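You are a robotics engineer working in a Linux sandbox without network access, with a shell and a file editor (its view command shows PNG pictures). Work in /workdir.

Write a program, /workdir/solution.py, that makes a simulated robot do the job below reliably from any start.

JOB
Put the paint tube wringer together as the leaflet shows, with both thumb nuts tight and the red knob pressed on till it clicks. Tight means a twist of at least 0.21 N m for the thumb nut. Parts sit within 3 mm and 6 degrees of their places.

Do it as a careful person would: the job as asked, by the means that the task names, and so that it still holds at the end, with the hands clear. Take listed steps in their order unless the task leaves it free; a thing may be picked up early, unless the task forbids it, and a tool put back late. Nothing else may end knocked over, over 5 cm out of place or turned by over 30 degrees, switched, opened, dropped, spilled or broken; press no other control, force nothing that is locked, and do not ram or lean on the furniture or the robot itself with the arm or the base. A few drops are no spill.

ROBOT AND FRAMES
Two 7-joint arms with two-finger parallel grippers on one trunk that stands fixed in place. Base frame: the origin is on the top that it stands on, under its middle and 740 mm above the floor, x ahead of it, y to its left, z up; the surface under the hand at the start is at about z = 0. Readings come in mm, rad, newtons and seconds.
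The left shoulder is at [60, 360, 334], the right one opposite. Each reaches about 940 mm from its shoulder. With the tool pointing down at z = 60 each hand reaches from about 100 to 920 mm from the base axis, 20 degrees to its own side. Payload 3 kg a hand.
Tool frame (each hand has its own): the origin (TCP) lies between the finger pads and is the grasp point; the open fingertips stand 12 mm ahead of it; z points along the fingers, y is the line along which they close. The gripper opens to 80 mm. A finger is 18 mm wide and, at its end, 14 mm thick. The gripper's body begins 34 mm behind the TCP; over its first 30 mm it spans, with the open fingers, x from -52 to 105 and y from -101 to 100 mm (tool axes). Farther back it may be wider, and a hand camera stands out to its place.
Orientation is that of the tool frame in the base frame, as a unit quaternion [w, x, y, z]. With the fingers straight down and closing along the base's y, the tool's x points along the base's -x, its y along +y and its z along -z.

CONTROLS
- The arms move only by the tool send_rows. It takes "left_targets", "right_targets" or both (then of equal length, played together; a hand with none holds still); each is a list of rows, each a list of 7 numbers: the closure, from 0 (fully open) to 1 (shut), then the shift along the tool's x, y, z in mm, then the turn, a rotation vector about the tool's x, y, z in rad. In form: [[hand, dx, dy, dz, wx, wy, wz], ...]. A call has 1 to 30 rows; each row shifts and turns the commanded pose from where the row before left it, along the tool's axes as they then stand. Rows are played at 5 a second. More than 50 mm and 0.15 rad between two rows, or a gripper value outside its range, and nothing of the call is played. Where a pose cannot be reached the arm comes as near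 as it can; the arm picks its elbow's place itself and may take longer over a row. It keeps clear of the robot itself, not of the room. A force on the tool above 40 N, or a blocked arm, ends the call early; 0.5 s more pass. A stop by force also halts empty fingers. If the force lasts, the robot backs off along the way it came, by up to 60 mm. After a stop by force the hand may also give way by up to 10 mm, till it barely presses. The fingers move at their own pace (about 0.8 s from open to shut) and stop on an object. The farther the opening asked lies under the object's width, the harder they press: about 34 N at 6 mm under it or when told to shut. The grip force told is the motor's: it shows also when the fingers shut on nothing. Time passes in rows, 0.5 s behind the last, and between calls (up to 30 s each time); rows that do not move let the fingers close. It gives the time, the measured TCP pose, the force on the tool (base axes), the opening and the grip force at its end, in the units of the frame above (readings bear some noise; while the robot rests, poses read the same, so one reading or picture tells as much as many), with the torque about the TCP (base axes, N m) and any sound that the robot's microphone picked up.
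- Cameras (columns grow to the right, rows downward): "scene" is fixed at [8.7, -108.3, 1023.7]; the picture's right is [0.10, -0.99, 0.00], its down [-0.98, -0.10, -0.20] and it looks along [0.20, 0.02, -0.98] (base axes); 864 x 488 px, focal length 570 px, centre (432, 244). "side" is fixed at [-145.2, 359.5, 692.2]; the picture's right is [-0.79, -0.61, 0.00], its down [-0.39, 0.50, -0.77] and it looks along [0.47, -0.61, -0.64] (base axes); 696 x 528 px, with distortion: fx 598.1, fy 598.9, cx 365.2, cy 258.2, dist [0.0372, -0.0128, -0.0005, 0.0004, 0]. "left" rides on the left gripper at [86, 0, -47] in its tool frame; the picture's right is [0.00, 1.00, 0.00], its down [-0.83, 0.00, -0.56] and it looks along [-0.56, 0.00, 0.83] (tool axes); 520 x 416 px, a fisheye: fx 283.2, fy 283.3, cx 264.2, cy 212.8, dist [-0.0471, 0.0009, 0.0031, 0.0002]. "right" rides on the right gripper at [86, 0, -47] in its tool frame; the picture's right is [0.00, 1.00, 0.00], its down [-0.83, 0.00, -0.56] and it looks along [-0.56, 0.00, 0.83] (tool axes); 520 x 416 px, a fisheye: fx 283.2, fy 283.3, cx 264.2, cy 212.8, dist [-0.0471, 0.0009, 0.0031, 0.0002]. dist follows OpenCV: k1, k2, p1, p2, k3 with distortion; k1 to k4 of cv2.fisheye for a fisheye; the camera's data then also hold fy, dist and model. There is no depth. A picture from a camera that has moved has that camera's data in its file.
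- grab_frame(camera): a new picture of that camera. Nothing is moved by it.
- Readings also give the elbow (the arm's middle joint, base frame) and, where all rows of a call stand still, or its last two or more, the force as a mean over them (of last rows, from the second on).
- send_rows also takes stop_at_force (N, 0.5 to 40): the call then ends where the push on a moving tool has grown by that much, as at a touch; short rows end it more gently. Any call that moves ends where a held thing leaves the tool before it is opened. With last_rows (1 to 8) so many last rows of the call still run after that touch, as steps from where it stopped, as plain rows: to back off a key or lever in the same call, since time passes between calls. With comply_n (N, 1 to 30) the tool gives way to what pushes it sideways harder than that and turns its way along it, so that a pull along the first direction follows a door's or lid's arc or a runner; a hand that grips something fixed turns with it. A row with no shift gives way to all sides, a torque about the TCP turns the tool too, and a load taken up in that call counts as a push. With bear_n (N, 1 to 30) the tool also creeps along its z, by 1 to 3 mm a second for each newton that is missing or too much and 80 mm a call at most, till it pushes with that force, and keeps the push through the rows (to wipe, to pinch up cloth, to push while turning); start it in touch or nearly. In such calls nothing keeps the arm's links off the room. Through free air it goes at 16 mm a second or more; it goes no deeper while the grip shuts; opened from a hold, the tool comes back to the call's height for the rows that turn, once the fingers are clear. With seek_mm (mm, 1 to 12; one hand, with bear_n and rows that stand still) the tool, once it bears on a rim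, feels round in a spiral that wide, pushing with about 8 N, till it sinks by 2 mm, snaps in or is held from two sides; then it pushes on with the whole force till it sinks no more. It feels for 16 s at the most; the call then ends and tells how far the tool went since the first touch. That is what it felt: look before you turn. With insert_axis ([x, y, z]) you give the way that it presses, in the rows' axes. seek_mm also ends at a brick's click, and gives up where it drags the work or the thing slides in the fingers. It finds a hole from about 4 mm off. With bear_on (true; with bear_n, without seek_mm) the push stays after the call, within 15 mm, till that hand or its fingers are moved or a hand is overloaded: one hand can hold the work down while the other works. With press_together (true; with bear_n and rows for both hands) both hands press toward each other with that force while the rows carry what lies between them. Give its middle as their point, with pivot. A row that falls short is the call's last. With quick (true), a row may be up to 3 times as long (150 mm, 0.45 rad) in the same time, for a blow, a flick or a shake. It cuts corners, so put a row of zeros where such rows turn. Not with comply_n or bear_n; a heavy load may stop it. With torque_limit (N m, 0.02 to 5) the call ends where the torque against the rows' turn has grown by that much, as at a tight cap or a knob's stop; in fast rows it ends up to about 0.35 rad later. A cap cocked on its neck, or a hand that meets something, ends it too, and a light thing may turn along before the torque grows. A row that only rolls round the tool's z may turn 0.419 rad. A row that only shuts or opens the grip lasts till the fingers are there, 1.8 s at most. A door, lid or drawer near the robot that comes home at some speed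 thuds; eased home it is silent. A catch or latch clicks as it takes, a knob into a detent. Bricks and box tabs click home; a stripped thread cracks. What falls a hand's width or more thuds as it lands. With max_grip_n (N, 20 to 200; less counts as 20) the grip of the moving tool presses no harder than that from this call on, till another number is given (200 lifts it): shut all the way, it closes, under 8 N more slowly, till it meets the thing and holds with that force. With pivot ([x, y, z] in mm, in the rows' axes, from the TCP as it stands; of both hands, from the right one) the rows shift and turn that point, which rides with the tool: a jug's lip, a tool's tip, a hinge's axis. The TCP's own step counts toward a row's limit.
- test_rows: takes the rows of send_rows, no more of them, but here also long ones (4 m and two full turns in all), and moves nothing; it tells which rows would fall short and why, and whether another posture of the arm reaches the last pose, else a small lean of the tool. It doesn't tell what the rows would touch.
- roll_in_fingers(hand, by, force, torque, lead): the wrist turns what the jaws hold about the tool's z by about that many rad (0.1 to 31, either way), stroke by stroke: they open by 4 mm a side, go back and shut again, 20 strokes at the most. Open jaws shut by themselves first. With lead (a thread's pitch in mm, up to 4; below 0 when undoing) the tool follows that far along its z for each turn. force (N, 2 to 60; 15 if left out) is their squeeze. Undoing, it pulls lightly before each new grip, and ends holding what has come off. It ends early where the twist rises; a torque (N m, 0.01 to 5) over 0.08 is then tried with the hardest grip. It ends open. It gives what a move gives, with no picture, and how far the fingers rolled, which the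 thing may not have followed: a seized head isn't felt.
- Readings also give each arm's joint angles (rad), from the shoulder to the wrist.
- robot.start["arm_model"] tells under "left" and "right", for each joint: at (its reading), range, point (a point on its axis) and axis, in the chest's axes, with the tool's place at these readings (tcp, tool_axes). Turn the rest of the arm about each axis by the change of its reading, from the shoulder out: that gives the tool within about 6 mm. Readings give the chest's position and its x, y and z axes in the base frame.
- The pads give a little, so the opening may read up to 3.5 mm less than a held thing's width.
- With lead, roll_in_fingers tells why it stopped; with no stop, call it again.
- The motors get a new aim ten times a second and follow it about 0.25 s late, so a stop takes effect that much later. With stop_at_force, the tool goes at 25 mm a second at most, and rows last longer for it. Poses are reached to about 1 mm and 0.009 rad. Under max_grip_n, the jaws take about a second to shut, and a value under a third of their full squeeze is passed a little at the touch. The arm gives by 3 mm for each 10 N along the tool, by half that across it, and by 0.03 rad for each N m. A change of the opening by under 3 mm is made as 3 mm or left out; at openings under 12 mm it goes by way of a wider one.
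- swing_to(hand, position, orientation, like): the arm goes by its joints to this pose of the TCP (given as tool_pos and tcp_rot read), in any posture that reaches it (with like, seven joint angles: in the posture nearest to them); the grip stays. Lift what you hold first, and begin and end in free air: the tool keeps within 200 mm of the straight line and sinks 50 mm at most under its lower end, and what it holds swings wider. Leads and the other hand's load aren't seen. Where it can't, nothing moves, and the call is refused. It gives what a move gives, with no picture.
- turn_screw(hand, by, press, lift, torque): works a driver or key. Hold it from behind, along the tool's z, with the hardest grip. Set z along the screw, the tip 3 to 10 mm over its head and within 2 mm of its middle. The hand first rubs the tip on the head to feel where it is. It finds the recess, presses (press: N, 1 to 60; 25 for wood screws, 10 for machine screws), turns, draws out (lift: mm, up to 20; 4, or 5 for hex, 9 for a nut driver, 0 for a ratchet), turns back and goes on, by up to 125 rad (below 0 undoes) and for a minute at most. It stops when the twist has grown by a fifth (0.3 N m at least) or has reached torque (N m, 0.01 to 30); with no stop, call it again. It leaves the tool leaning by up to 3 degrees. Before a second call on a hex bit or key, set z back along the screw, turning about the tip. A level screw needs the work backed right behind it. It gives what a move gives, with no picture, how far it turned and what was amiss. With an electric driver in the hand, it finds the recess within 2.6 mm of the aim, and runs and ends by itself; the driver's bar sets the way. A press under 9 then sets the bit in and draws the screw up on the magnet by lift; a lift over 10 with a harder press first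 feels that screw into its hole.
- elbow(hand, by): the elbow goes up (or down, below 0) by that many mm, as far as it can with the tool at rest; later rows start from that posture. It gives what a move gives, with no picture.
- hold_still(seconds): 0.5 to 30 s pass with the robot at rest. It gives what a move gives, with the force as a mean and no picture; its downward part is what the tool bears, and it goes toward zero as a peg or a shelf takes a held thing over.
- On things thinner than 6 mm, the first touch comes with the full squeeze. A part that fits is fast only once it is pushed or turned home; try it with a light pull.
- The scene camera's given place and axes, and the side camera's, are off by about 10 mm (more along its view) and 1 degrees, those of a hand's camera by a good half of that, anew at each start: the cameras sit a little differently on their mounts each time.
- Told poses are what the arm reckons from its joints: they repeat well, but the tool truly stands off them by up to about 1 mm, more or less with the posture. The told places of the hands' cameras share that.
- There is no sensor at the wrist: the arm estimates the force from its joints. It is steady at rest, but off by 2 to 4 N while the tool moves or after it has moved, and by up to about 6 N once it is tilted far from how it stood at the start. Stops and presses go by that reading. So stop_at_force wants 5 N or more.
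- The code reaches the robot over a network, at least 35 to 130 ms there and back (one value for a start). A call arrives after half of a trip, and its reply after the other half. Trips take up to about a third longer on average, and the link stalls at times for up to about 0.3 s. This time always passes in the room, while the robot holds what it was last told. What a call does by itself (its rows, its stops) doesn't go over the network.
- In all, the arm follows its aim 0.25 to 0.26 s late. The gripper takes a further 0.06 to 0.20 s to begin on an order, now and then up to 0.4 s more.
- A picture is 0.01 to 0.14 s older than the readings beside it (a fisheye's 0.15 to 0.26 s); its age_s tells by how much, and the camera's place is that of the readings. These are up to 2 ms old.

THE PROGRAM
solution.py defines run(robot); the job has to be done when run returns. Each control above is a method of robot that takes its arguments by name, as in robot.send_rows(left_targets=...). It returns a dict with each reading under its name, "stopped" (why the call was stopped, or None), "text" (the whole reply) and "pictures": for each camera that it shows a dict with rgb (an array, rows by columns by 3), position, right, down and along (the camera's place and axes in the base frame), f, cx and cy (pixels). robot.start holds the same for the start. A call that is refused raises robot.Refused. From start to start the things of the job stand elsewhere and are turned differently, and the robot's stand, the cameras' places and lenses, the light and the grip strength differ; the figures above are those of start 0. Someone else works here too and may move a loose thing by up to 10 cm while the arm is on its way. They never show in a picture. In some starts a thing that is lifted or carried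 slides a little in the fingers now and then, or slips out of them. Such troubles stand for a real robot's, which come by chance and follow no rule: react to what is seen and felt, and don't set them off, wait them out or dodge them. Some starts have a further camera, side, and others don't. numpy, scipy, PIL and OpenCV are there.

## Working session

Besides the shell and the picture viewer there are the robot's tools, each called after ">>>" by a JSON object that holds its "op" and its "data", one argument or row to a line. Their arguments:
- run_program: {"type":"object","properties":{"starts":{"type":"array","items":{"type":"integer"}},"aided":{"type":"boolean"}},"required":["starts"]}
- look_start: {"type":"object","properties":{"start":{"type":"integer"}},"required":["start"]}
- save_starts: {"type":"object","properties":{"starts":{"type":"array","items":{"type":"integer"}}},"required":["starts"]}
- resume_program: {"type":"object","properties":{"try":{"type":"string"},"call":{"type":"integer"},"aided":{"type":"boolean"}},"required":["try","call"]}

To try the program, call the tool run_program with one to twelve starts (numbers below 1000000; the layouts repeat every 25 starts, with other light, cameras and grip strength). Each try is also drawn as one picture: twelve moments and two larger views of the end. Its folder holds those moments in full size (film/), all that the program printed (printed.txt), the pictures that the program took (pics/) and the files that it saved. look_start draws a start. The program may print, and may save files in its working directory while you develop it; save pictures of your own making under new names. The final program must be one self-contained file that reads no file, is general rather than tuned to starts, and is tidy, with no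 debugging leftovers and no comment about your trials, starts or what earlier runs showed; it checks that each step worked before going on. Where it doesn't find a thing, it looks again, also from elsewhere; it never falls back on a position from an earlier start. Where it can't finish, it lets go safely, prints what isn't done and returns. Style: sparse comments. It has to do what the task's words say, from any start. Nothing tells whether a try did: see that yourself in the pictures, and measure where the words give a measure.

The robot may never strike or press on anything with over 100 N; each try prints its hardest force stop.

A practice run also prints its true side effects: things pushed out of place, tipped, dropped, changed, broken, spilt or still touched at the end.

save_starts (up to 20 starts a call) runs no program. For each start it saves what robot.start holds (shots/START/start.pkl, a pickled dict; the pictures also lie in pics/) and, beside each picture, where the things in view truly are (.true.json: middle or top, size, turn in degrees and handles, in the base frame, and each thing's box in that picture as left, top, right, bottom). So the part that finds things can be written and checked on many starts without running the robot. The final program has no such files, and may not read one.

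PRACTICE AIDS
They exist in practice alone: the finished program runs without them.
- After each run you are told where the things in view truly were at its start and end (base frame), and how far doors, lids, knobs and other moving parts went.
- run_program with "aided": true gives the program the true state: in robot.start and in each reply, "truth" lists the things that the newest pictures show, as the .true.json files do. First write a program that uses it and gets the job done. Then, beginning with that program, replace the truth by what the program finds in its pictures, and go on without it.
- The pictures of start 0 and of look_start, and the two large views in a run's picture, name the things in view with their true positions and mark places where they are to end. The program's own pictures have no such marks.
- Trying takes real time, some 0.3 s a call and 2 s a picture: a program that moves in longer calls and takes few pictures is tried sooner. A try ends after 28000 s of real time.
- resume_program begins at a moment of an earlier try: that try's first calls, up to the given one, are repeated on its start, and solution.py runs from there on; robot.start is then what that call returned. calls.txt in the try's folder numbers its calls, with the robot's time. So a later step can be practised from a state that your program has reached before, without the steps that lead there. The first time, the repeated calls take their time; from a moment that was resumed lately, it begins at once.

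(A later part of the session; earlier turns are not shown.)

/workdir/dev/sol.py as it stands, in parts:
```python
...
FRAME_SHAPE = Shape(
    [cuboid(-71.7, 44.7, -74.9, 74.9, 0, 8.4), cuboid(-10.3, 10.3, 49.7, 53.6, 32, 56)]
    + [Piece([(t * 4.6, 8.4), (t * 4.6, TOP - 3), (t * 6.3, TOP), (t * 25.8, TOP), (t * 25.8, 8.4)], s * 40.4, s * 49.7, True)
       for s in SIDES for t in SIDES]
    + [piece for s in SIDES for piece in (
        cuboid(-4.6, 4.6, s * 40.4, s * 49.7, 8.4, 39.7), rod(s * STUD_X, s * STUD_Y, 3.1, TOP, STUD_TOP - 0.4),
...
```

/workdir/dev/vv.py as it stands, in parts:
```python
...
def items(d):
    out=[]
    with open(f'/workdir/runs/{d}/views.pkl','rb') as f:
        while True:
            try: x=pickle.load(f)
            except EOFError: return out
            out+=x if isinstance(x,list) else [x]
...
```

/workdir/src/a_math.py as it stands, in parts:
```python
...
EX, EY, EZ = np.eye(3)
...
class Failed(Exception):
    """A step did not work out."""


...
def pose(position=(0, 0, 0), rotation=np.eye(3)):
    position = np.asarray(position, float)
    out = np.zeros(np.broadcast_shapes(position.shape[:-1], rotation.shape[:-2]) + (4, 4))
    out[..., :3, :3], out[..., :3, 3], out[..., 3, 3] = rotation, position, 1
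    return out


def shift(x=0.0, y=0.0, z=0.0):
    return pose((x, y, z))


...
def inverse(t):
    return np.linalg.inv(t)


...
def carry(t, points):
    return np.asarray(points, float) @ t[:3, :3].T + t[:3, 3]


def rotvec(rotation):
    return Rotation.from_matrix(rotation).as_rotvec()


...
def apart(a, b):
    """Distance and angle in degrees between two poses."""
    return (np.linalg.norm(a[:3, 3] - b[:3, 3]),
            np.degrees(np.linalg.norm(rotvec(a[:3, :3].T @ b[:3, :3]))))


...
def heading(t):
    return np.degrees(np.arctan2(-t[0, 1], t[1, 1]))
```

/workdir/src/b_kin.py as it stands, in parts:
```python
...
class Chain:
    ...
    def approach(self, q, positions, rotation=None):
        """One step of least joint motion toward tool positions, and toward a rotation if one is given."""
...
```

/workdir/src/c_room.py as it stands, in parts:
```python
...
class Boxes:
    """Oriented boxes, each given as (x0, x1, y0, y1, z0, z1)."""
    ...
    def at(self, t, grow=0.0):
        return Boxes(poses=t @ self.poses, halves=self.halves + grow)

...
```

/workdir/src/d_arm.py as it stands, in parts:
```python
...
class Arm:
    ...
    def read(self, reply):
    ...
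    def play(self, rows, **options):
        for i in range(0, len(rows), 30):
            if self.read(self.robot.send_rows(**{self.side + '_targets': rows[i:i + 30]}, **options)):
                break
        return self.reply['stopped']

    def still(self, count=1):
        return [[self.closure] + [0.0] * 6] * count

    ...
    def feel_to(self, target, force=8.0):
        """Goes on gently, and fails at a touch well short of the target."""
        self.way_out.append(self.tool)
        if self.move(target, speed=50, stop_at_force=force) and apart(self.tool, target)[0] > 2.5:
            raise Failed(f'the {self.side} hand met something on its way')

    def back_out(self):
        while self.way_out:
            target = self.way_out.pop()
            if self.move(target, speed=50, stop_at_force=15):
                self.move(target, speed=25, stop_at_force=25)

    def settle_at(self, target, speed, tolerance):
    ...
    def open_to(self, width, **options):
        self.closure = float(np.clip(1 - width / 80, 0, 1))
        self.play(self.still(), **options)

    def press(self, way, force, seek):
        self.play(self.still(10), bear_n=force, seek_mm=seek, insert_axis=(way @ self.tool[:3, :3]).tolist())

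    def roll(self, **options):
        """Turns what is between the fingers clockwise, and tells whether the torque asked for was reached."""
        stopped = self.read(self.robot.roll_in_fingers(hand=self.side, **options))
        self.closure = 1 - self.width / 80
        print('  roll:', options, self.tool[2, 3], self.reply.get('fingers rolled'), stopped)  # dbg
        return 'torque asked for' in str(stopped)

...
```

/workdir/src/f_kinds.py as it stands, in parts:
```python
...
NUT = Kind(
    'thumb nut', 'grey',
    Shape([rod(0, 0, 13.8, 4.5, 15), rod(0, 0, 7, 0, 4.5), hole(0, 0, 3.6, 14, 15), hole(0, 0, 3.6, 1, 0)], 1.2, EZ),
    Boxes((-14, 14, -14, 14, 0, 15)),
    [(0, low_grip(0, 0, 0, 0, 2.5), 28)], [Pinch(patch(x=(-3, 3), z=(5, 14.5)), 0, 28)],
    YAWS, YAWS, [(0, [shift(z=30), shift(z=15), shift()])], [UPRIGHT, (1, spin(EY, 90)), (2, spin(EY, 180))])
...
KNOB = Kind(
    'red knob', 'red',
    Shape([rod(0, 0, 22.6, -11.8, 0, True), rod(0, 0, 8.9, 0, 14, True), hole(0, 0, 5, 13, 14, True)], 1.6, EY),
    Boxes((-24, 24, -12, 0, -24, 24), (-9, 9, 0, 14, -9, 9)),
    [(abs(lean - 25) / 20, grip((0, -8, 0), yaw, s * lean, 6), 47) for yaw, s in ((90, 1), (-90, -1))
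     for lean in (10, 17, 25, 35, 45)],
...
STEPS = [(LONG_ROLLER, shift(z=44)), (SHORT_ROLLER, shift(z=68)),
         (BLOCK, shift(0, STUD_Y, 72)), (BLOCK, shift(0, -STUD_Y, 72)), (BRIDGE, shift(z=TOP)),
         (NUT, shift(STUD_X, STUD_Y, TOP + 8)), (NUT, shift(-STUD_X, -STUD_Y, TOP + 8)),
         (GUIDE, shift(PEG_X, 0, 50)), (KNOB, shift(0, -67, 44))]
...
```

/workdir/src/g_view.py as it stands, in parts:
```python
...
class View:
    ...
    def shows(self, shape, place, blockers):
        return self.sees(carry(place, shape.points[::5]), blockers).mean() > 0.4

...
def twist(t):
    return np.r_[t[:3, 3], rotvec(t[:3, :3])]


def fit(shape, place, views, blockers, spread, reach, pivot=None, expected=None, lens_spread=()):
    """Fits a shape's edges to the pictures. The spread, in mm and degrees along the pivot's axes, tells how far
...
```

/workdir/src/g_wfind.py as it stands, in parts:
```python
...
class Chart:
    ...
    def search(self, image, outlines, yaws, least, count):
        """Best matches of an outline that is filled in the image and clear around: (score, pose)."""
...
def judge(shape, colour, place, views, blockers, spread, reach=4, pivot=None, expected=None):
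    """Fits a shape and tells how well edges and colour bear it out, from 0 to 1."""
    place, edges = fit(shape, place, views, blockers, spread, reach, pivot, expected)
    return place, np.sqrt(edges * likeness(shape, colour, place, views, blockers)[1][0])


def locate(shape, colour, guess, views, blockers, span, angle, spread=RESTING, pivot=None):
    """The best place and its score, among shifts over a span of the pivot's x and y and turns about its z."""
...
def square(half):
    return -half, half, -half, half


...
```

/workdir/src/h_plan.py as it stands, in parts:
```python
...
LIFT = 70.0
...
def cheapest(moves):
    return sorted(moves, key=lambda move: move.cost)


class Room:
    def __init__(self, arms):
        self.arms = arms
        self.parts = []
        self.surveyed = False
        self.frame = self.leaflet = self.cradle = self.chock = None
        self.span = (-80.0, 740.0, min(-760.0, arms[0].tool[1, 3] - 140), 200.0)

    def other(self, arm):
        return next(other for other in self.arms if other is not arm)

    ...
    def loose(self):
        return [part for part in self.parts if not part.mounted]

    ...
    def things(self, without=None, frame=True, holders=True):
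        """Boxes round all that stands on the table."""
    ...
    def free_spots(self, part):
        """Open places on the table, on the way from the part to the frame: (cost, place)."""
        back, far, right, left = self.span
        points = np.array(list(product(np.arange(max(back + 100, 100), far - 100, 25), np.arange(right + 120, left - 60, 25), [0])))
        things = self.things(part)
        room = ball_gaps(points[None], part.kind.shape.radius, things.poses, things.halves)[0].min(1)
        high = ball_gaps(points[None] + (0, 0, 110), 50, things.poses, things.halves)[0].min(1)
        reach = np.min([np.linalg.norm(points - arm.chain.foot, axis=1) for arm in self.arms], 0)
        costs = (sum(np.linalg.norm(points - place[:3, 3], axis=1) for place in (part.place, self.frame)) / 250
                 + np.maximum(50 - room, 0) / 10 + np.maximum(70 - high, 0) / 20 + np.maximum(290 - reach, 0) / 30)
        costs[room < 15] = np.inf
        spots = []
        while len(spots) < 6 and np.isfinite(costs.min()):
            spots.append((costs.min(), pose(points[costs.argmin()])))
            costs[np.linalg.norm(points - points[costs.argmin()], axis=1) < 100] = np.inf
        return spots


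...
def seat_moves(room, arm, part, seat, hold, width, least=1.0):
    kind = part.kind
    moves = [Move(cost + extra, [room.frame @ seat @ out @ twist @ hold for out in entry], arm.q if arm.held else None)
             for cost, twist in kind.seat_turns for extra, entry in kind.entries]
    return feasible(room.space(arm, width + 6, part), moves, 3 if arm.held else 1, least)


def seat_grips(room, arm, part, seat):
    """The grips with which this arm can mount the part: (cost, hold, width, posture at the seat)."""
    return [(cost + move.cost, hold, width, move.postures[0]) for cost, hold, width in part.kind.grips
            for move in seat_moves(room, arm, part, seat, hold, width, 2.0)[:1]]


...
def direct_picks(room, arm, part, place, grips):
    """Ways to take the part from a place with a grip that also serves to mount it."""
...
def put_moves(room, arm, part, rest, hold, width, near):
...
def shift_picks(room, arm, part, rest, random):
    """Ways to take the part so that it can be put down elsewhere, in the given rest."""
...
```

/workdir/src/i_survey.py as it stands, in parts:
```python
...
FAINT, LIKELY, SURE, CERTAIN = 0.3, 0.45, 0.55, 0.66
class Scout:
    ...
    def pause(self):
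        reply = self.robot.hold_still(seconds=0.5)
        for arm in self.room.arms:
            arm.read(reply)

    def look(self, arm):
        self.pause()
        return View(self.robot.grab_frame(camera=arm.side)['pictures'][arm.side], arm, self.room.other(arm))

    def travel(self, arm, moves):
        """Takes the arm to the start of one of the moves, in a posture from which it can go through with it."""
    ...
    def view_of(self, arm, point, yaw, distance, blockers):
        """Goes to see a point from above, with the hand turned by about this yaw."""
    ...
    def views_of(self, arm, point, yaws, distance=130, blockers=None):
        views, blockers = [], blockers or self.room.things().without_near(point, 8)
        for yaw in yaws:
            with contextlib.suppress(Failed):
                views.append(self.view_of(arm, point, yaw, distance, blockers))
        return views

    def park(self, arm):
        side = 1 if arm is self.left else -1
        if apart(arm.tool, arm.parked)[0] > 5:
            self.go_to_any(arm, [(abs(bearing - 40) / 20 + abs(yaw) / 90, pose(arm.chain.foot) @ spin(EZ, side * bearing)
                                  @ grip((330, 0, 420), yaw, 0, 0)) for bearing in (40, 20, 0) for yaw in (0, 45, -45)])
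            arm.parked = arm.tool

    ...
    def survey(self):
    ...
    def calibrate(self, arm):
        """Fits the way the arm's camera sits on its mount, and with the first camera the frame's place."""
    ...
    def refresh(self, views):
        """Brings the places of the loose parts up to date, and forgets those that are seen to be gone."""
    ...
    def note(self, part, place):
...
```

```bash
cd /workdir; cat src/j_job.py; cat dev/r_log.py
```

```text
# ---------------------------------------------------------------- the job

TORQUE = 0.35
PITCH = 1.0


def plane_along(point, normal, direction):
    """Axes at a point with z along the normal and y as near as can be to the direction."""
    x = np.cross(direction, normal)
    x /= np.linalg.norm(x)
    return pose(point, np.array([x, np.cross(normal, x), normal]).T)


class Job(Scout):
    def choose(self, kind, seat):
        """The best way to take a part of this kind: straight for its seat, or else to put it down more handily."""
        room = self.room
        parts = [part for part in room.parts if part.kind is kind and not part.mounted]
        if not parts:
            raise Failed(f'no {kind.name} is in sight')
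        self.grips, picks = {}, []
        for arm, toll in ((self.right, 0), (self.left, 3)):
            self.park(room.other(arm))
            self.grips[arm] = [(cost + toll, *rest) for cost, *rest in seat_grips(room, arm, parts[0], seat)]
            for part in parts:
                picks += direct_picks(room, arm, part, part.place, self.grips[arm])
            if picks and cheapest(picks)[0].cost < 11:
                return cheapest(picks)
        for arm, toll in ((self.right, 8), (self.left, 10)):
            for part in parts:
                stage = kind.stage(part.place)
                rest = next(rest for lower, rest in kind.rests if lower == max(stage - 1, 0))
                for move in shift_picks(room, arm, part, rest, self.random):
                    move.cost += toll + 10 * stage
                    picks.append(move)
        if not picks:
            raise Failed(f'no hand can get at the {kind.name}')
        return cheapest(picks)

    def take(self, picks):
        room, arm = self.room, picks[0].arm
        self.park(room.other(arm))
        if not arm.calibrated:
            self.calibrate(arm)
        picks = [move for move in picks if move.arm is arm and move.opening == picks[0].opening]
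        arm.open_to(picks[0].opening)
        move = self.travel(arm, picks)
        part, kind, blockers = move.part, move.part.kind, room.things(move.part, holders=False)
        self.focus = part.place[:3, 3]
        print(kind.name, arm.side, 'direct' if move.rest is None else 'shift', round(move.cost, 1), 'at', arm.reply['clock'])  # dbg

        views = [self.look(arm)]
        place, score = locate(kind.shape, kind.colour, move.place, views, blockers, square(10), 12)
        print(f'  above: {score:.2f}', twist(inverse(move.place) @ place).round(2))  # dbg
        if score < SURE:
            raise Failed(f'the {kind.name} is not where it was')
        self.note(part, place)
        arm.settle_at(shift(z=LIFT) @ place @ move.hold)
        arm.feel_to(place @ move.hold)
        views.append(self.look(arm))
        before = place  # dbg
        place, score = judge(kind.shape, kind.colour, place, views, blockers, (2, 2, 1.5, 0.3, 0.3, 3), 6)
        print(f'  down: {score:.2f}', twist(inverse(before) @ place).round(2))  # dbg
        if score < SURE - 0.1:
            raise Failed(f'the {kind.name} is not between the fingers')
        if apart(arm.tool, place @ move.hold)[0] > 0.5:
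            arm.move(place @ move.hold, speed=25, stop_at_force=8)

        arm.in_hand = arm.as_taken = inverse(arm.tool) @ place
        arm.open_to(0)
        arm.play(arm.still(2))
        if not -5 < arm.width - move.width < 3 or arm.width < 1:
            raise Failed(f'the fingers did not close well on the {kind.name}')
        arm.held, arm.held_width = part, arm.width
        arm.back_out()
        self.check_grip(arm)
        return move

    def check_grip(self, arm):
        if arm.width < arm.held_width - min(4, arm.held_width / 2):
            raise Failed(f'the {arm.held.kind.name} slipped out of the fingers')

    def inspect_load(self, arm, view):
        """Finds how the held part sits in the fingers, where it may have slid or turned."""
        self.check_grip(arm)
        kind, tool = arm.held.kind, view.tool
        if view.share_seen(kind.shape, tool @ arm.in_hand, self.room.things()) < 0.2:
            return
        pivot = plane_along(carry(tool, (0, 0, 5)), tool[:3, 1], -EZ)
        place, score = locate(kind.shape, kind.colour, tool @ arm.as_taken, [view], self.room.things(), (-2, 2, -2, 12), 14,
                              (0.7, 4, 1.2, 0.8, 0.8, 5), pivot)
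        arm.in_hand = inverse(tool) @ place
        print(f'  in hand: {score:.2f}', (arm.in_hand[:3, 3] - arm.as_taken[:3, 3]).round(1), np.degrees(rotvec(arm.in_hand[:3, :3] @ arm.as_taken[:3, :3].T)).round(1), 'width', arm.width, end='')  # dbg
        if score < FAINT:
            arm.in_hand = arm.as_taken
            raise Failed(f'the {kind.name} has moved in the fingers')

    def align(self, arm, seat):
        """Places the held part and the frame from one picture, and returns the frame's place."""
        room, view = self.room, self.look(arm)
        self.inspect_load(arm, view)
        blockers = room.things(frame=False) + arm.held.kind.boxes.at(arm.tool @ arm.in_hand, 1.5)
        frame, share = fit(FRAME_SHAPE, room.frame, [view], blockers, (1.5, 1.5, 1.5, 0.2, 0.2, 0.4), 4, room.frame @ seat)
        print(f'  frame: {share:.2f}', twist(inverse(room.frame) @ frame)[:3].round(1))  # dbg
        return frame if share > 0.3 else room.frame

    def let_go(self, arm, play=6):
        arm.open_to(min(arm.width + 1 + play, 80))
        arm.play(arm.still(2))
        arm.held = None

    def put_down(self, arm, rest, seat=None):
        room, part = self.room, arm.held
        kind = part.kind
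        moves = put_moves(room, arm, part, rest, inverse(arm.in_hand), arm.width, arm.q)
        if seat is not None and kind.stage(rest) == 0:
            for move in moves[:12]:
                onward = [pick.cost for each, grips in self.grips.items()
                          for pick in direct_picks(room, each, part, move.place, grips)]
                move.cost += min(onward, default=30)
            moves = cheapest(moves[:12])
        move = self.travel(arm, moves)
        place = move.path[-1] @ arm.in_hand
        with contextlib.suppress(Failed):
            self.inspect_load(arm, self.look(arm))
        self.check_grip(arm)
        arm.way_out.append(arm.tool)
        arm.move(shift(z=-2) @ place @ inverse(arm.in_hand), speed=50, stop_at_force=6)
        print('  put down', (arm.tool @ arm.in_hand - place)[:3, 3].round(1), move.place[:3, 3].round())  # dbg
        self.let_go(arm, 8)
        arm.back_out()
        part.place, self.focus = move.place, move.place[:3, 3]
        view = self.look(arm)
        place, score = locate(kind.shape, kind.colour, part.place, [view], room.things(part), square(10), 15)
        print(f'  lies: {score:.2f}', twist(inverse(part.place) @ place).round(2))  # dbg
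        if score < CERTAIN:
            self.tumbled.add(kind)
            raise Failed(f'the {kind.name} does not lie as it was put down')
        part.place = place

    def mount(self, arm, seat):
        room, part = self.room, arm.held
        kind = part.kind
        move = self.travel(arm, seat_moves(room, arm, part, seat, inverse(arm.in_hand), arm.width + 1, 0))
        *approach, release = [inverse(room.frame) @ tool @ arm.in_hand for tool in move.path]
        frame = self.align(arm, seat)
        for place in approach[1:]:
            arm.feel_to(frame @ place @ inverse(arm.in_hand))
        frame = self.align(arm, seat)
        arm.settle_at(frame @ approach[-1] @ inverse(arm.in_hand), 20)
        arm.way_out.append(arm.tool)
        target = frame @ release @ inverse(arm.in_hand)
        way = frame[:3, :3] @ (release - approach[-1])[:3, 3]
        way /= np.linalg.norm(way)
        if kind is NUT:
            self.screw_on(arm, target, way)
        elif kind is KNOB:
            self.press_on(arm, target, way)
        else:
            self.slide_in(arm, target, way, 0 if apart(release, seat)[0] > 2 else 2)
        self.let_go(arm)
        arm.back_out()
        part.place = room.frame @ seat @ inverse(pose(rotation=seat[:3, :3])) @ pose(rotation=release[:3, :3])
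        self.confirm(arm, part, way)

    def slide_in(self, arm, target, way, beyond):
        def short():
            return (target - arm.tool)[:3, 3] @ way

        for _ in range(4):
            before = short()
            arm.move(shift(*(short() + beyond) * way) @ arm.tool, speed=15, stop_at_force=14)
            print('  in:', bool(arm.reply['stopped']), (arm.tool - target)[:3, 3].round(1), arm.force)  # dbg
            self.check_grip(arm)
            if short() > 1.5 and before - short() < 1:
                arm.play(arm.still(10), bear_n=12, seek_mm=3, insert_axis=(way @ arm.tool[:3, :3]).tolist())
                print('  seek:', (arm.tool - target)[:3, 3].round(1), tail(arm))  # dbg
            if short() < 1.5:
                return
        if short() > 4:
            raise Failed(f'the {arm.held.kind.name} does not go in')

    def screw_on(self, arm, target, way):
        arm.move(target, speed=15, stop_at_force=6)
        print('  touch:', (arm.tool - target)[:3, 3].round(1), arm.force)  # dbg
        for _ in range(5):
            arm.read(self.robot.roll_in_fingers(hand=arm.side, by=31, lead=PITCH, torque=TORQUE))
            print('  roll:', (arm.tool - target)[:3, 3].round(1), arm.width, tail(arm))  # dbg
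            if arm.reply['stopped']:
                break

    def press_on(self, arm, target, way):
        arm.move(target, speed=15, stop_at_force=8)
        print('  touch:', (arm.tool - target)[:3, 3].round(1), arm.force, tail(arm))  # dbg
        arm.play(arm.still(10), bear_n=28, seek_mm=3, insert_axis=(way @ arm.tool[:3, :3]).tolist())
        print('  press:', (arm.tool - target)[:3, 3].round(1), arm.force, tail(arm))  # dbg

    def confirm(self, arm, part, way):
        """Checks by sight that a part has come to rest in its seat."""
        room, kind, seated = self.room, part.kind, part.place
        middle, blockers = carry(seated, kind.shape.middle), room.things(part)
        pivot, views = plane_along(middle, room.frame[:3, 0], -way), [self.look(arm)]
        for again in (True, False):
            place, score = locate(kind.shape, kind.colour, seated, views, blockers, (-1, 1, -2, 22), 10, (1, 6, 0.7, 1, 2, 4), pivot)
            distance, angle = apart(place, seated)
            print(f'  seated: {score:.2f}', (place - seated)[:3, 3].round(1), round(angle, 1))  # dbg
            if score > SURE - 0.1 and distance < 2.8 and angle < 5:
                part.mounted = True
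                return
            if again:
                views += self.views_of(arm, middle, (0, 130, -130), 110)
        part.place, self.focus = place, middle
        self.tumbled.add(kind)
        raise Failed(f'the {kind.name} does not sit in its place')

    def recover(self):
        """Gets the hands empty and clear, and takes stock of the table anew."""
        room = self.room
        for arm in room.arms:
            arm.read(self.robot.hold_still(seconds=0.5))
            if arm.held:
                try:
                    self.check_grip(arm)
                    arm.back_out()
                    kind = arm.held.kind
                    self.put_down(arm, max(kind.rests, key=lambda rest: rest[1][2, :3] @ (arm.tool @ arm.in_hand)[2, :3])[1])
                except Failed:
                    if arm.held:
                        self.focus = arm.tool[:3, 3]
                        self.tumbled.add(arm.held.kind)
                        room.parts.remove(arm.held)
                        self.let_go(arm)
            elif arm.closure == 1:
                self.let_go(arm)
            arm.back_out()
        self.park(self.left)
        room.surveyed = False
        self.search(self.views_of(self.right, self.focus * [1, 1, 0], (0, 110, -110), 190))

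    def step(self, kind, seat):
        for _ in range(10):
            try:
                move = self.take(self.choose(kind, seat))
                if move.rest is None:
                    return self.mount(move.arm, seat)
                self.put_down(move.arm, move.rest, seat)
            except Failed as trouble:
                print(trouble)
                self.recover()
        raise Failed(f'the {kind.name} could not be mounted')


def tail(arm):  # dbg
    return arm.reply['text'].split('chest axes')[-1].split('\n', 1)[-1].replace('\n', ' | ')[:400]  # dbg
  # dbg
  # dbg
def run(robot):
    job = Job(robot)
    job.survey()
    for kind, seat in STEPS:
        job.step(kind, seat)
    job.park(job.left)
    job.park(job.right)


import pickle as _pickle, os as _os, time as _time
_views = []
def _logged(self, arm):
    reply = self.robot.hold_still(seconds=0.5)
    for each in self.room.arms: each.read(reply)
    o = self.robot.grab_frame(camera=arm.side); pic = o['pictures'][arm.side]
    r = self.room
    state = dict(lens=arm.lens, frame=r.frame, leaflet=r.leaflet, cradle=r.cradle, chock=r.chock, span=r.span, parts=[(p.kind.name, p.place, p.mounted) for p in r.parts],
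                 held=arm.held and r.parts.index(arm.held), in_hand=getattr(arm, 'in_hand', None))
    with open('views.pkl', 'ab') as f:
        _pickle.dump((pic, {k: v for k, v in reply.items() if k != 'pictures'}, o.get('truth'), arm.side, state), f)
    _views.append(0); print(f'#{len(_views) - 1}', end=' ')
    return View(pic, arm, self.room.other(arm))
Scout.look = _logged

class _Spy:
    def __init__(self, robot): self.robot, self.start, self.Refused, self.n = robot, robot.start, robot.Refused, 0
    def __getattr__(self, name):
        def call(**k):
            try: r = getattr(self.robot, name)(**k)
            except self.Refused as e:
                print('R', end=' ')
                with open('log.txt', 'a') as f: print('REFUSED', name, k, e, file=f)
                raise
            self.n += 1
            with open('log.txt', 'a') as f: print(self.n, name, str(k)[-250:], '\n   ', ' | '.join(l for l in r.get('text', '').split('\n') if not l.startswith(('chest', 'left_' if k.get('hand', 'left' if 'left_targets' in k else '') != 'left' else 'right_'))), file=f)
            return r
        return call

_KINDS = {k.name: k for k, _ in STEPS}
class _P(_pickle.Pickler):
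    def persistent_id(self, o):
        return o.name if isinstance(o, Kind) else 'robot' if isinstance(o, _Spy) else 'C:' + o.__name__ if isinstance(o, type) and globals().get(o.__name__) is o and o.__module__ == __name__ else None
class _U(_pickle.Unpickler):
    def persistent_load(self, i): return self.spy if i == 'robot' else globals()[i[2:]] if i.startswith('C:') else _KINDS[i]
_step = Job.step
def _saved(self, kind, seat):
    i = next(i for i, s in enumerate(STEPS) if s[1] is seat)
    with open(f'state{i}.pkl', 'wb') as f: _P(f).dump(self)
    print(f'[step {i} call {self.robot.n}]', end=' ')
    return _step(self, kind, seat)
Job.step = _saved
_run = run
def run(robot):
    np.set_printoptions(suppress=True)
    spy = _Spy(robot)
    if not _os.path.exists('/workdir/dev/resume.txt'): return _run(spy)
    d, i, n, *first = open('/workdir/dev/resume.txt').read().split(); spy.n = int(n)
    with open(f'/workdir/runs/{d}/state{i}.pkl', 'rb') as f:
        u = _U(f); u.spy = spy; job = u.load()
    r = spy.hold_still(seconds=0.5)
    for a in job.room.arms: a.read(r)
    for kind, seat in STEPS[int((first or [i])[0]):]: job.step(kind, seat)
    job.park(job.right)
```

```bash
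cd /workdir; cp src/j_job.py dev/j_job_old.py; cat > src/j_job.py <<'EOF'
# ---------------------------------------------------------------- the job

PITCH = 1.0
RUN_DOWN_TORQUE = 0.25
NIP_TORQUES = (0.42, 0.33, 0.27)


def plane_along(point, normal, direction):
    """Axes at a point with z along the normal and y as near as can be to the direction."""
    x = np.cross(direction, normal)
    x /= np.linalg.norm(x)
    return pose(point, np.array([x, np.cross(normal, x), normal]).T)


def short_of(arm, target, way):
    return (target - arm.tool)[:3, 3] @ way


class Job(Scout):
    def choose(self, kind, seat):
        """The best ways to take a part of this kind: straight for its seat, or else to put it down more handily."""
        room = self.room
        parts = [part for part in room.loose() if part.kind is kind]
        if not parts:
            raise Failed(f'no {kind.name} is in sight')
        self.grips, picks = {}, []
        for arm, toll in ((self.right, 0), (self.left, 3)):
            self.park(room.other(arm))
            self.grips[arm] = [(cost + toll, *rest) for cost, *rest in seat_grips(room, arm, parts[0], seat)]
            for part in parts:
                picks += direct_picks(room, arm, part, part.place, self.grips[arm])
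            if picks and cheapest(picks)[0].cost < 11:
                return cheapest(picks)
        for (arm, toll), part in product(((self.right, 11), (self.left, 13)), parts):
            stage = kind.stage(part.place)
            rest = next(rest for lower, rest in kind.rests if lower == max(stage - 1, 0))
            for move in shift_picks(room, arm, part, rest, self.random):
                move.cost += toll + 10 * (stage + part.shifts)
                picks.append(move)
        if not picks:
            raise Failed(f'no hand can get at the {kind.name}')
        return cheapest(picks)

    def hover(self, picks):
        """Goes over a part and looks at it again. Returns the move, or None if that has to be planned anew."""
        room, arm = self.room, picks[0].arm
        self.park(room.other(arm))
        if not arm.calibrated:
            self.calibrate(arm)
        arm.open_to(picks[0].opening)
        move = self.travel(arm, [move for move in picks if move.arm is arm and move.opening == picks[0].opening])
        part, kind, blockers = move.part, move.part.kind, room.things(move.part, holders=False)
        self.focus, view = part.middle, self.look(arm)
        print(kind.name, arm.side, 'direct' if move.rest is None else 'shift', round(move.cost, 1), 'at', arm.reply['clock'])  # dbg
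        if not view.shows(kind.shape, move.place, blockers):
            view = self.view_of(arm, part.middle, heading(arm.tool), 100, blockers)
            self.travel(arm, [move])
        place, score = locate(kind.shape, kind.colour, move.place, [view], blockers, square(10), 12)
        print(f'  above: {score:.2f}', twist(inverse(move.place) @ place).round(2))  # dbg
        moved = max(apart(place, move.place)) > 3.5
        if score < (CERTAIN if moved else SURE):
            room.parts.remove(part)
            raise Failed(f'the {kind.name} is not where it was')
        self.note(part, place)
        return None if moved else move

    def take(self, move):
        arm, part, kind = move.arm, move.part, move.part.kind
        place, blockers = part.place, self.room.things(part, holders=False)
        arm.settle_at(shift(z=LIFT) @ place @ move.hold, 100, 0.6)
        arm.feel_to(place @ move.hold)
        view = self.look(arm)
        if view.shows(kind.shape, place, blockers):
            place, score = judge(kind.shape, kind.colour, place, [view], blockers, (1.5, 1.5, 1.5, 0.3, 0.3, 2), 6)
            print(f'  down: {score:.2f}', twist(inverse(part.place) @ place).round(2))  # dbg
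            if score < FAINT:
                raise Failed(f'the {kind.name} is not between the fingers')
            if apart(arm.tool, place @ move.hold)[0] > 0.5:
                arm.move(place @ move.hold, speed=25, stop_at_force=8)
        arm.in_hand = arm.as_taken = inverse(arm.tool) @ place
        arm.open_to(0)
        arm.play(arm.still(2))
        if not -5 < arm.width - move.width < 3 or arm.width < 1:
            raise Failed(f'the fingers did not close well on the {kind.name}')
        arm.held, arm.held_width = part, arm.width
        arm.back_out()
        self.check_grip(arm)

    def check_grip(self, arm):
        part = arm.held
        if arm.width < arm.held_width - min(4, arm.held_width / 2):
            arm.held = None
            self.lose(part, arm.tool[:3, 3])
            raise Failed(f'the {part.kind.name} slipped out of the fingers')

    def lose(self, part, near):
        self.room.parts.remove(part)
        self.tumbled.add(part.kind)
        self.focus = near

    def inspect_load(self, arm, view):
        """Finds how the held part sits in the fingers, where it may have slid or turned."""
        self.check_grip(arm)
        kind, tool, blockers = arm.held.kind, view.tool, self.room.things()
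        if not view.shows(kind.shape, tool @ arm.in_hand, blockers):
            return
        pivot = plane_along(carry(tool, (0, 0, 5)), tool[:3, 1], -EZ)
        place, score = judge(kind.shape, kind.colour, tool @ arm.in_hand, [view], blockers, (0.7, 1, 1, 0.6, 0.6, 1), 3, pivot)
        slid, better = locate(kind.shape, kind.colour, tool @ arm.as_taken, [view], blockers, (-2, 2, -2, 12), 14,
                              (0.7, 4, 1.2, 0.8, 0.8, 5), pivot)
        if max(score, better) < FAINT:
            raise Failed(f'the {kind.name} has moved in the fingers')
        arm.in_hand = inverse(tool) @ (slid if better > score + 0.08 else place)
        print(f'  in hand: {score:.2f}/{better:.2f}', (arm.in_hand[:3, 3] - arm.as_taken[:3, 3]).round(1), np.degrees(rotvec(arm.in_hand[:3, :3] @ arm.as_taken[:3, :3].T)).round(1), end='')  # dbg

    def align(self, arm, seat):
        """Places the held part and the frame from one picture, and returns the frame's place."""
        room, view = self.room, self.look(arm)
        self.inspect_load(arm, view)
        blockers = room.things(frame=False) + arm.held.kind.boxes.at(arm.tool @ arm.in_hand, 1.5)
        frame, share = fit(FRAME_SHAPE, room.frame, [view], blockers, (1.5, 1.5, 1.5, 0.2, 0.2, 0.4), 4, room.frame @ seat)
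        print(f'  frame: {share:.2f}', twist(inverse(room.frame) @ frame)[:3].round(1))  # dbg
        return frame if share > 0.3 else room.frame

    def let_go(self, arm, play):
        arm.open_to(min(arm.width + 1 + play, 80))
        arm.play(arm.still(2))
        arm.held = None

    def put_down(self, arm, rest, next_seat=None):
        room, part, kind = self.room, arm.held, arm.held.kind
        moves = put_moves(room, arm, part, rest, inverse(arm.in_hand), arm.width, arm.q)
        if next_seat is not None and kind.stage(rest) == 0:
            for move in moves[:12]:
                move.cost += min((pick.cost for each, grips in self.grips.items()
                                  for pick in direct_picks(room, each, part, move.place, grips)), default=30)
            moves = cheapest(moves[:12])
        move = self.travel(arm, moves)
        place = move.path[-1] @ arm.in_hand
        with contextlib.suppress(Failed):
            self.inspect_load(arm, self.look(arm))
        if not arm.held:
            raise Failed(f'the {kind.name} slipped out of the fingers')
        arm.way_out.append(arm.tool)
        arm.move(shift(z=-2) @ place @ inverse(arm.in_hand), speed=50, stop_at_force=6)
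        print('  put down', (arm.tool @ arm.in_hand - place)[:3, 3].round(1), move.place[:3, 3].round())  # dbg
        if next_seat is not None and (arm.tool @ arm.in_hand - place)[2, 3] > 4:
            room.clutter += kind.boxes.at(move.place, 15)
            raise Failed(f'something lies under the {kind.name}')
        self.let_go(arm, 8)
        arm.back_out()
        part.place, part.shifts = move.place, part.shifts + (kind.stage(part.place) == 0)
        view, blockers = self.look(arm), room.things(part)
        if view.shows(kind.shape, part.place, blockers):
            place, score = locate(kind.shape, kind.colour, part.place, [view], blockers, square(10), 15)
            print(f'  lies: {score:.2f}', twist(inverse(part.place) @ place).round(2))  # dbg
            if score < CERTAIN:
                self.lose(part, part.middle)
                raise Failed(f'the {kind.name} does not lie as it was put down')
            part.place = place

    def present(self, arm, seat):
        """Brings the held part up to its seat. Returns where the tool has to go from there, and which way."""
        room = self.room
        move = self.travel(arm, seat_moves(room, arm, arm.held, seat, inverse(arm.in_hand), arm.width + 1, 0))
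        *approach, release = [inverse(room.frame) @ tool @ arm.in_hand for tool in move.path]
        frame = self.align(arm, seat)
        for place in approach[1:]:
            arm.feel_to(frame @ place @ inverse(arm.in_hand))
        frame = self.align(arm, seat)
        arm.settle_at(frame @ approach[-1] @ inverse(arm.in_hand), 20, 0.3)
        arm.way_out.append(arm.tool)
        arm.held.place = room.frame @ pose(seat[:3, 3], release[:3, :3])
        way = frame[:3, :3] @ (release - approach[-1])[:3, 3]
        return frame @ release @ inverse(arm.in_hand), way / np.linalg.norm(way)

    def mount(self, arm, seat):
        part = arm.held
        engage = {NUT: self.start_nut, KNOB: self.press_on}.get(part.kind, self.slide_in)
        for tries_left in (2, 1, 0):
            try:
                target, way = self.present(arm, seat)
                engage(arm, target, way)
                break
            except Failed as trouble:
                print(' ', trouble)  # dbg
                if not (tries_left and arm.held):
                    raise
                self.check_grip(arm)
                arm.back_out()
        if part.kind is NUT:
            self.tighten(arm, target, way)
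        else:
            self.let_go(arm, 6)
        arm.back_out()
        self.confirm(arm, part, way)

    def slide_in(self, arm, target, way):
        # A part that is let go above its seat meets nothing that it could be pressed against.
        beyond = 0 if apart(target @ arm.in_hand, arm.held.place)[0] > 3 else 2
        for _ in range(4):
            before = short_of(arm, target, way)
            arm.move(shift(*(before + beyond) * way) @ arm.tool, speed=15, stop_at_force=14)
            print('  in:', bool(arm.reply['stopped']), (arm.tool - target)[:3, 3].round(1), arm.force)  # dbg
            self.check_grip(arm)
            if short_of(arm, target, way) > max(1.5, before - 1):
                arm.press(way, 12, 3)
                print('  seek:', (arm.tool - target)[:3, 3].round(1), tail(arm))  # dbg
            if short_of(arm, target, way) < 1.5:
                return
        if short_of(arm, target, way) > 4:
            raise Failed(f'the {arm.held.kind.name} does not go in')

    def start_nut(self, arm, target, way):
        arm.move(target, speed=15, stop_at_force=6)
        print('  touch:', (arm.tool - target)[:3, 3].round(1), arm.force)  # dbg
        if short_of(arm, target, way) > 8.7:
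            arm.press(way, 8, 3)
            print('  seek:', (arm.tool - target)[:3, 3].round(1), tail(arm))  # dbg
        self.check_grip(arm)
        if not 2 < short_of(arm, target, way) < 8.7:
            raise Failed('the thumb nut does not go on its stud')

    def tighten(self, arm, target, way):
        """Runs the nut down and nips it up as hard as the fingers' grip allows."""
        part, arm.held = arm.held, None
        for _ in range(7):
            reached = arm.roll(by=31, lead=PITCH, torque=RUN_DOWN_TORQUE)
            if short_of(arm, target, way) < (2.5 if reached else -2):
                if any(arm.roll(by=1.2, force=60, torque=torque) for torque in NIP_TORQUES):
                    return
        arm.open_to(0)
        if arm.width > arm.held_width / 2:
            raise Stuck('the thumb nut does not get tight')
        self.lose(part, part.middle)
        raise Failed('the thumb nut came off its stud')

    def press_on(self, arm, target, way):
        arm.clicked = False
        arm.move(target, speed=15, stop_at_force=8)
        print('  touch:', (arm.tool - target)[:3, 3].round(1), arm.force)  # dbg
        for _ in range(3):
            arm.press(way, 30, 3)
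            print('  press:', (arm.tool - target)[:3, 3].round(1), arm.force, arm.clicked, tail(arm))  # dbg
            self.check_grip(arm)
            if arm.clicked:
                return
        raise Failed('the red knob does not click')

    def confirm(self, arm, part, way):
        """Checks by sight that a part has come to rest in its seat."""
        room, kind, seated = self.room, part.kind, part.place
        blockers, pivot = room.things(part), plane_along(part.middle, room.frame[:3, 0], -way)
        views, place, score = [self.look(arm)], seated, 0
        for yaws in ((), (0, 130, -130)):
            views = [view for view in views + self.views_of(arm, part.middle, yaws, 110, room.things(part, frame=False))
                     if view.shows(kind.shape, seated, blockers)]
            if views:
                place, score = locate(kind.shape, kind.colour, seated, views, blockers, (-1, 1, -2, 22), 10, (1, 6, 0.7, 1, 2, 4), pivot)
            distance, angle = apart(place, seated)
            print(f'  seated: {score:.2f}', len(views), (place - seated)[:3, 3].round(1), round(angle, 1))  # dbg
            if score > LIKELY and distance < 2.8 and angle < 5:
                break
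        else:
            # The nut's twist and the knob's click have already told that they are home.
            if kind not in (NUT, KNOB):
                part.place, self.focus = place, part.middle
                if score < SURE:
                    self.lose(part, part.middle)
                raise Failed(f'the {kind.name} does not sit in its place')
        part.mounted = True

    def empty_hands(self):
        self.pause()
        for arm in self.room.arms:
            part = arm.held
            with contextlib.suppress(Failed):
                if part:
                    self.check_grip(arm)
                    arm.back_out()
                    upward = (arm.tool @ arm.in_hand)[2, :3]
                    self.put_down(arm, max((rest for _, rest in part.kind.rests), key=lambda rest: rest[2, :3] @ upward))
            if arm.held:
                arm.way_out.append(arm.tool)
                arm.move(shift(z=-arm.tool[2, 3]) @ arm.tool, speed=50, stop_at_force=6)
                self.lose(part, arm.tool[:3, 3])
            if arm.closure == 1:
                self.let_go(arm, 6)
            arm.back_out()

    def recover(self):
        """Gets the hands empty and clear, and takes stock of the table anew."""
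        self.empty_hands()
        self.park(self.left)
        self.room.surveyed = False
        views = self.views_of(self.right, self.focus * [1, 1, 0], (0, 110, -110), 190)
        self.refresh(views)
        self.search(views)

    def step(self, kind, seat):
        searches_left = 2
        for _ in range(12):
            try:
                move = self.hover(self.choose(kind, seat))
                if move is None:
                    continue
                self.take(move)
                if move.rest is None:
                    return self.mount(move.arm, seat)
                self.put_down(move.arm, move.rest, seat)
            except Failed as trouble:
                print(f'{trouble}; looking again')
                self.recover()
                if all(part.kind is not kind for part in self.room.loose()):
                    self.tumbled.add(kind)
                    searches_left -= 1
                    if searches_left < 0:
                        raise Stuck(f'the {kind.name} was not found')
        raise Stuck(f'the {kind.name} could not be mounted')


def tail(arm):  # dbg
    return arm.reply['text'].split('chest axes')[-1].split('\n', 1)[-1].replace('\n', ' | ')[:300]  # dbg
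  # dbg
  # dbg
def run(robot):
    job, steps = Job(robot), list(STEPS)
    try:
        job.survey()
        while steps:
            job.step(*steps[0])
            steps.pop(0)
        print('The wringer is put together.')
    except (Failed, Stuck, robot.Refused) as trouble:
        print(f'Stopped, since {trouble}. Not done:', ', '.join(kind.name for kind, _ in steps))
    with contextlib.suppress(Failed, robot.Refused):
        job.empty_hands()
        job.park(job.left)
        job.park(job.right)
EOF
python - <<'EOF'
import re
p='/workdir/src/a_math.py'; s=open(p).read()
s=s.replace('''    """A step did not work out."""
''','''    """Something did not work out, and may be tried again."""


class Stuck(Exception):
    """The job cannot be finished."""
''')
open(p,'w').write(s)
p='/workdir/src/h_plan.py'; s=open(p).read()
s=s.replace("        self.parts = []\n","        self.parts, self.clutter = [], Boxes()\n")
s=s.replace("        things = self.things(part)\n        room = ball","        things = self.things(part) + self.clutter\n        room = ball")
open(p,'w').write(s)
EOF
cat dev/r_m.py dev/v7.py; grep -n "heard" runs/026_start20/log.txt | head -3; tail -5 runs/026_start20/printed.txt
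```

```text
def _abort(self): raise SystemExit('abort')
Job.recover = _abort
from vv import *
import sys,time
def near_truth(room0,kind,place):
    c=[p for p in room0.parts if p.kind is kind]
    p=min(c,key=lambda p:np.linalg.norm(p.place[:2,3]-place[:2,3])); return p.place
for d in sys.argv[1:]:
    its=items(d); room,A,_=scene(d,10,its); room0=layout(int(d.split('start')[1])%25)
    views=[]
    for i in range(10):
        _,B,v=scene(d,i,its); B.lens=A.lens; views.append(v)
    room.parts=[]; room.cradle=room.chock=None
    for kind in (LONG_ROLLER, SHORT_ROLLER, KNOB, BRIDGE, GUIDE, BLOCK, BLOCK, NUT, NUT):
        t=time.time(); f=detect(kind.shape,kind.colour,kind.stocked,views,room.things(),room.field(),4)
        T=near_truth(room0,kind,f[0][0])
        print(kind.name,(f[0][0][:3,3]-T[:3,3]).round(1),round((heading(f[0][0])-heading(T)+180)%360-180),[(round(float(s),2),*p[:2,3].round().tolist()) for p,s in f],'%.1fs'%(time.time()-t))
        room.parts.append(Part(kind,f[0][0]))
        if kind is LONG_ROLLER: room.cradle=f[0][0]@shift(-28)
        if kind is KNOB: room.chock=f[0][0]
{'by': 1.2, 'torque': 0.45, 'force': 60} [130.0] 1498.7 113.8 -97 fingers rolled: 0.175 | strokes: 2 | stopped: the twist at the wrist rose to the torque asked for
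{'by': 1.2, 'torque': 0.6, 'force': 60} [129.0] 1514.1 114.2 -117 fingers rolled: 1.204 | strokes: 2
{'by': 1.2, 'torque': 0.3, 'force': 60} [129.0] 1535.1 115.1 -66 fingers rolled: 0.14 | strokes: 2 | stopped: the twist at the wrist rose to the torque asked for
{'by': 6, 'lead': 1, 'torque': 0.7} [128.0] 1563.7 115.7 -50 fingers rolled: 6.004 | strokes: 3
['stopped', 'text', 'clock', 'left_tool_pos', 'left_tcp_rot', 'left_wrist_force', 'left_mean force', 'left_moment', 'left_gripper_width', 'left_finger_force', 'left_joint angles', 'left_elbow', 'right_tool_pos', 'right_tcp_rot', 'right_wrist_force', 'right_mean force', 'right_moment', 'right_gripper_width', 'right_finger_force', 'right_joint angles', 'right_elbow', 'chest position', 'chest axes', 'fingers rolled', 'strokes', 'truth', 'pictures']grep: runs/026_start20/log.txt: No such file or directory
```

```bash
cd /workdir; grep -l "heard" runs/*/*.txt; grep -h "heard" runs/02*/log.txt runs/02*/printed.txt | head -5 | cut -c1-900; cat dev/vv.py dev/s.py; cat dev/lay.py | head -40
```

```text
runs/025_start20/log.txt
runs/025_start20/printed.txt
    clock: 1597.0 | right_tool_pos: [309.8, -327.3, 51.5] | right_tcp_rot: [-0.164, 0.692, 0.68, 0.176] | right_wrist_force: [0.2, -1.7, 1.8] | right_mean force: [1.17, -11.18, 1.87] | right_moment: [0.03, 0.06, 0.11] | right_gripper_width: 46.5 | right_finger_force: 29.7 | right_joint angles: [-0.981, 0.534, 0.48, 2.641, -2.494, -0.316, -2.728] | right_elbow: [215.9, -525.0, 569.0] | right joints allow a turn about the tool's z of: [5.411, -1.222] | the right tool went since the first touch: [1.0, 6.3, 2.5] | heard: snap | stopped in row 10 (right hand): it sank and bears again, or is held from two sides; the commanded pose is now the measured one
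  press: [ 0.6 -0.3  2.8] [ 0.2 -1.7  1.8] heard: snap | stopped in row 10 (right hand): it sank and bears again, or is held from two sides; the commanded pose is now the measured one
from lay import *
import cam
def items(d):
    out=[]
    with open(f'/workdir/runs/{d}/views.pkl','rb') as f:
        while True:
            try: x=pickle.load(f)
            except EOFError: return out
            out+=x if isinstance(x,list) else [x]
def load(d,s=None):
    s=int(d.split('start')[1])%25; room=layout(s); out=[]
    for item in items(d):
        pic,r=item[:2]; A,B=room.arms[::1 if len(item)<4 or item[3]=='right' else -1]; A.read(r); B.read(r); out.append(View(pic,A,B))
    return room,out
KINDS={k.name:k for k in KN.values()}
def scene(d,i,its=None):
    """room, arm and view as logged at look i"""
    pic,r,truth,side,st=(its or items(d))[i]; room=layout(int(d.split('start')[1])%25)
    A,B=room.arms[::1 if side=='right' else -1]; A.read(r); B.read(r); A.lens=st['lens']
    for k in ('frame','leaflet','cradle','chock','span'): setattr(room,k,st[k])
    room.parts=[]
    for n,p,m in st['parts']: room.parts.append(Part(KINDS[n],p)); room.parts[-1].mounted=m
    A.held=None if st['held'] is None else room.parts[st['held']]; A.in_hand=st['in_hand']
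    room.truth=[from_truth(t) for t in (truth or []) if t['name'] in KN]
    return room,A,View(pic,A,B)
def overlay(v,things,size=600,box=None,gam=.6,blockers=Boxes()):
    pts=[]
    for shape,place in things:
        idx=shape.facing(carry(inverse(place),v.camera[:3,3])); P=carry(place,shape.points[idx]); pts.append(v.project(P[v.sees(P,blockers)]))
    uv=np.concatenate(pts) if pts else np.zeros((0,2))
    if box is None: lo=np.maximum(pts[0].min(0)-20,0).astype(int); hi=np.minimum(pts[0].max(0)+20,[520,416]).astype(int)
    else: lo,hi=np.array(box[:2]),np.array(box[2:])
    k=size/(hi-lo).max(); im=cv2.resize((255*(v.rgb/255.)**gam).astype(np.uint8)[lo[1]:hi[1],lo[0]:hi[0]],None,fx=k,fy=k,interpolation=cv2.INTER_CUBIC)
    for a in uv: cv2.circle(im,tuple(np.round(((a-lo+.5)*k-.5)*16).astype(int)),14,(255,0,255),-1,cv2.LINE_AA,4)
    return im
from vv import *
import sys
d=sys.argv[1]; its=items(d); ims=[]
for i in sys.argv[2:]:
    i=int(i); room,A,v=scene(d,i,its)
    th=[(FRAME_SHAPE,room.frame)]+[(p.kind.shape,v.tool@A.in_hand if p is A.held else p.place) for p in room.parts]
    im=overlay(v,th,int(520*1.5),(0,0,520,416)); cv2.putText(im,str(i),(5,25),0,.8,(255,255,0),2); ims.append(im)
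cam.save('a',cam.grid(ims,2))
import json,glob,pickle,types
from sol import *
np.set_printoptions(precision=2,suppress=True,linewidth=200)
FR={0:(300,-150),1:(305,-355),2:(294,-246),3:(274,-264),4:(295,-343),5:(296.4,-249.5),6:(302,-372),7:(300,-176),8:(293,-245),9:(296,-360),10:(304,-240),11:(282,-406),12:(293,-351),13:(286,-266),14:(296,-246),15:(300,-359),16:(300,-349),17:(305,-360),18:(300,-230),19:(286,-330),20:(273,-247),21:(247,-405),22:(269,-145),23:(308,-354),24:(290,-384)}
KN={'long axle roller':LONG_ROLLER,'short axle roller':SHORT_ROLLER,'brass pressure block':BLOCK,'bridge plate':BRIDGE,'thumb nut':NUT,'tube guide':GUIDE,'red hand knob':KNOB}
def from_truth(t):
    k=KN[t['name']]; x,y,z=t['centre']
    if 'roller' in k.name: return k,shift(x,y,z)@spin(EZ,t['yaw'])@shift(y=9.5 if k is LONG_ROLLER else 0)
    if k is KNOB: return k,shift(x,y,z)@spin(EZ,t['yaw']-90)@shift(y=-1)
    return k,shift(x,y,z-t['size'][2]/2)@spin(EZ,t['yaw']-90)
def things(s):
    th={}
    for f in glob.glob(f'/workdir/shots/{s%25}/pics/*.true.json'):
        for t in json.load(open(f))['things']: th[(t['name'],tuple(t['centre']))]=t
    return list(th.values())
def layout(s):
    d=pickle.load(open(f'/workdir/shots/{s}/start.pkl','rb')); rb=types.SimpleNamespace(start=d)
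    arms=[Arm(rb,'right'),Arm(rb,'left')]; room=Room(arms)
    room.frame=shift(FR[s][0]+13.5,FR[s][1]); room.span=(-80,740,-780 if s in(0,7,22) else -880 if FR[s][1]>-300 else -980,200)
    room.leaflet=shift(480,-330); room.surveyed=True
    for t in things(s):
        if t['name'] in KN:
            k,p=from_truth(t); room.parts.append(Part(k,p))
            if k is KNOB: room.chock=p
            if k is SHORT_ROLLER: room.cradle=p@shift(28)
        elif t['name']=='wringer leaflet': room.leaflet=shift(*t['centre'][:2])@spin(EZ,t['yaw']+90)@shift(-96)
    return room
def park(arm):
    T=shift(400,250,400)@HAND_DOWN if arm.side=='left' else shift(330,-600,330)@spin(EZ,-40)@HAND_DOWN
    q=arm.chain.postures(T); arm.q=q[np.argmin(np.abs(q[:,2])+np.abs(q[:,4]))]; arm.tool=T
```

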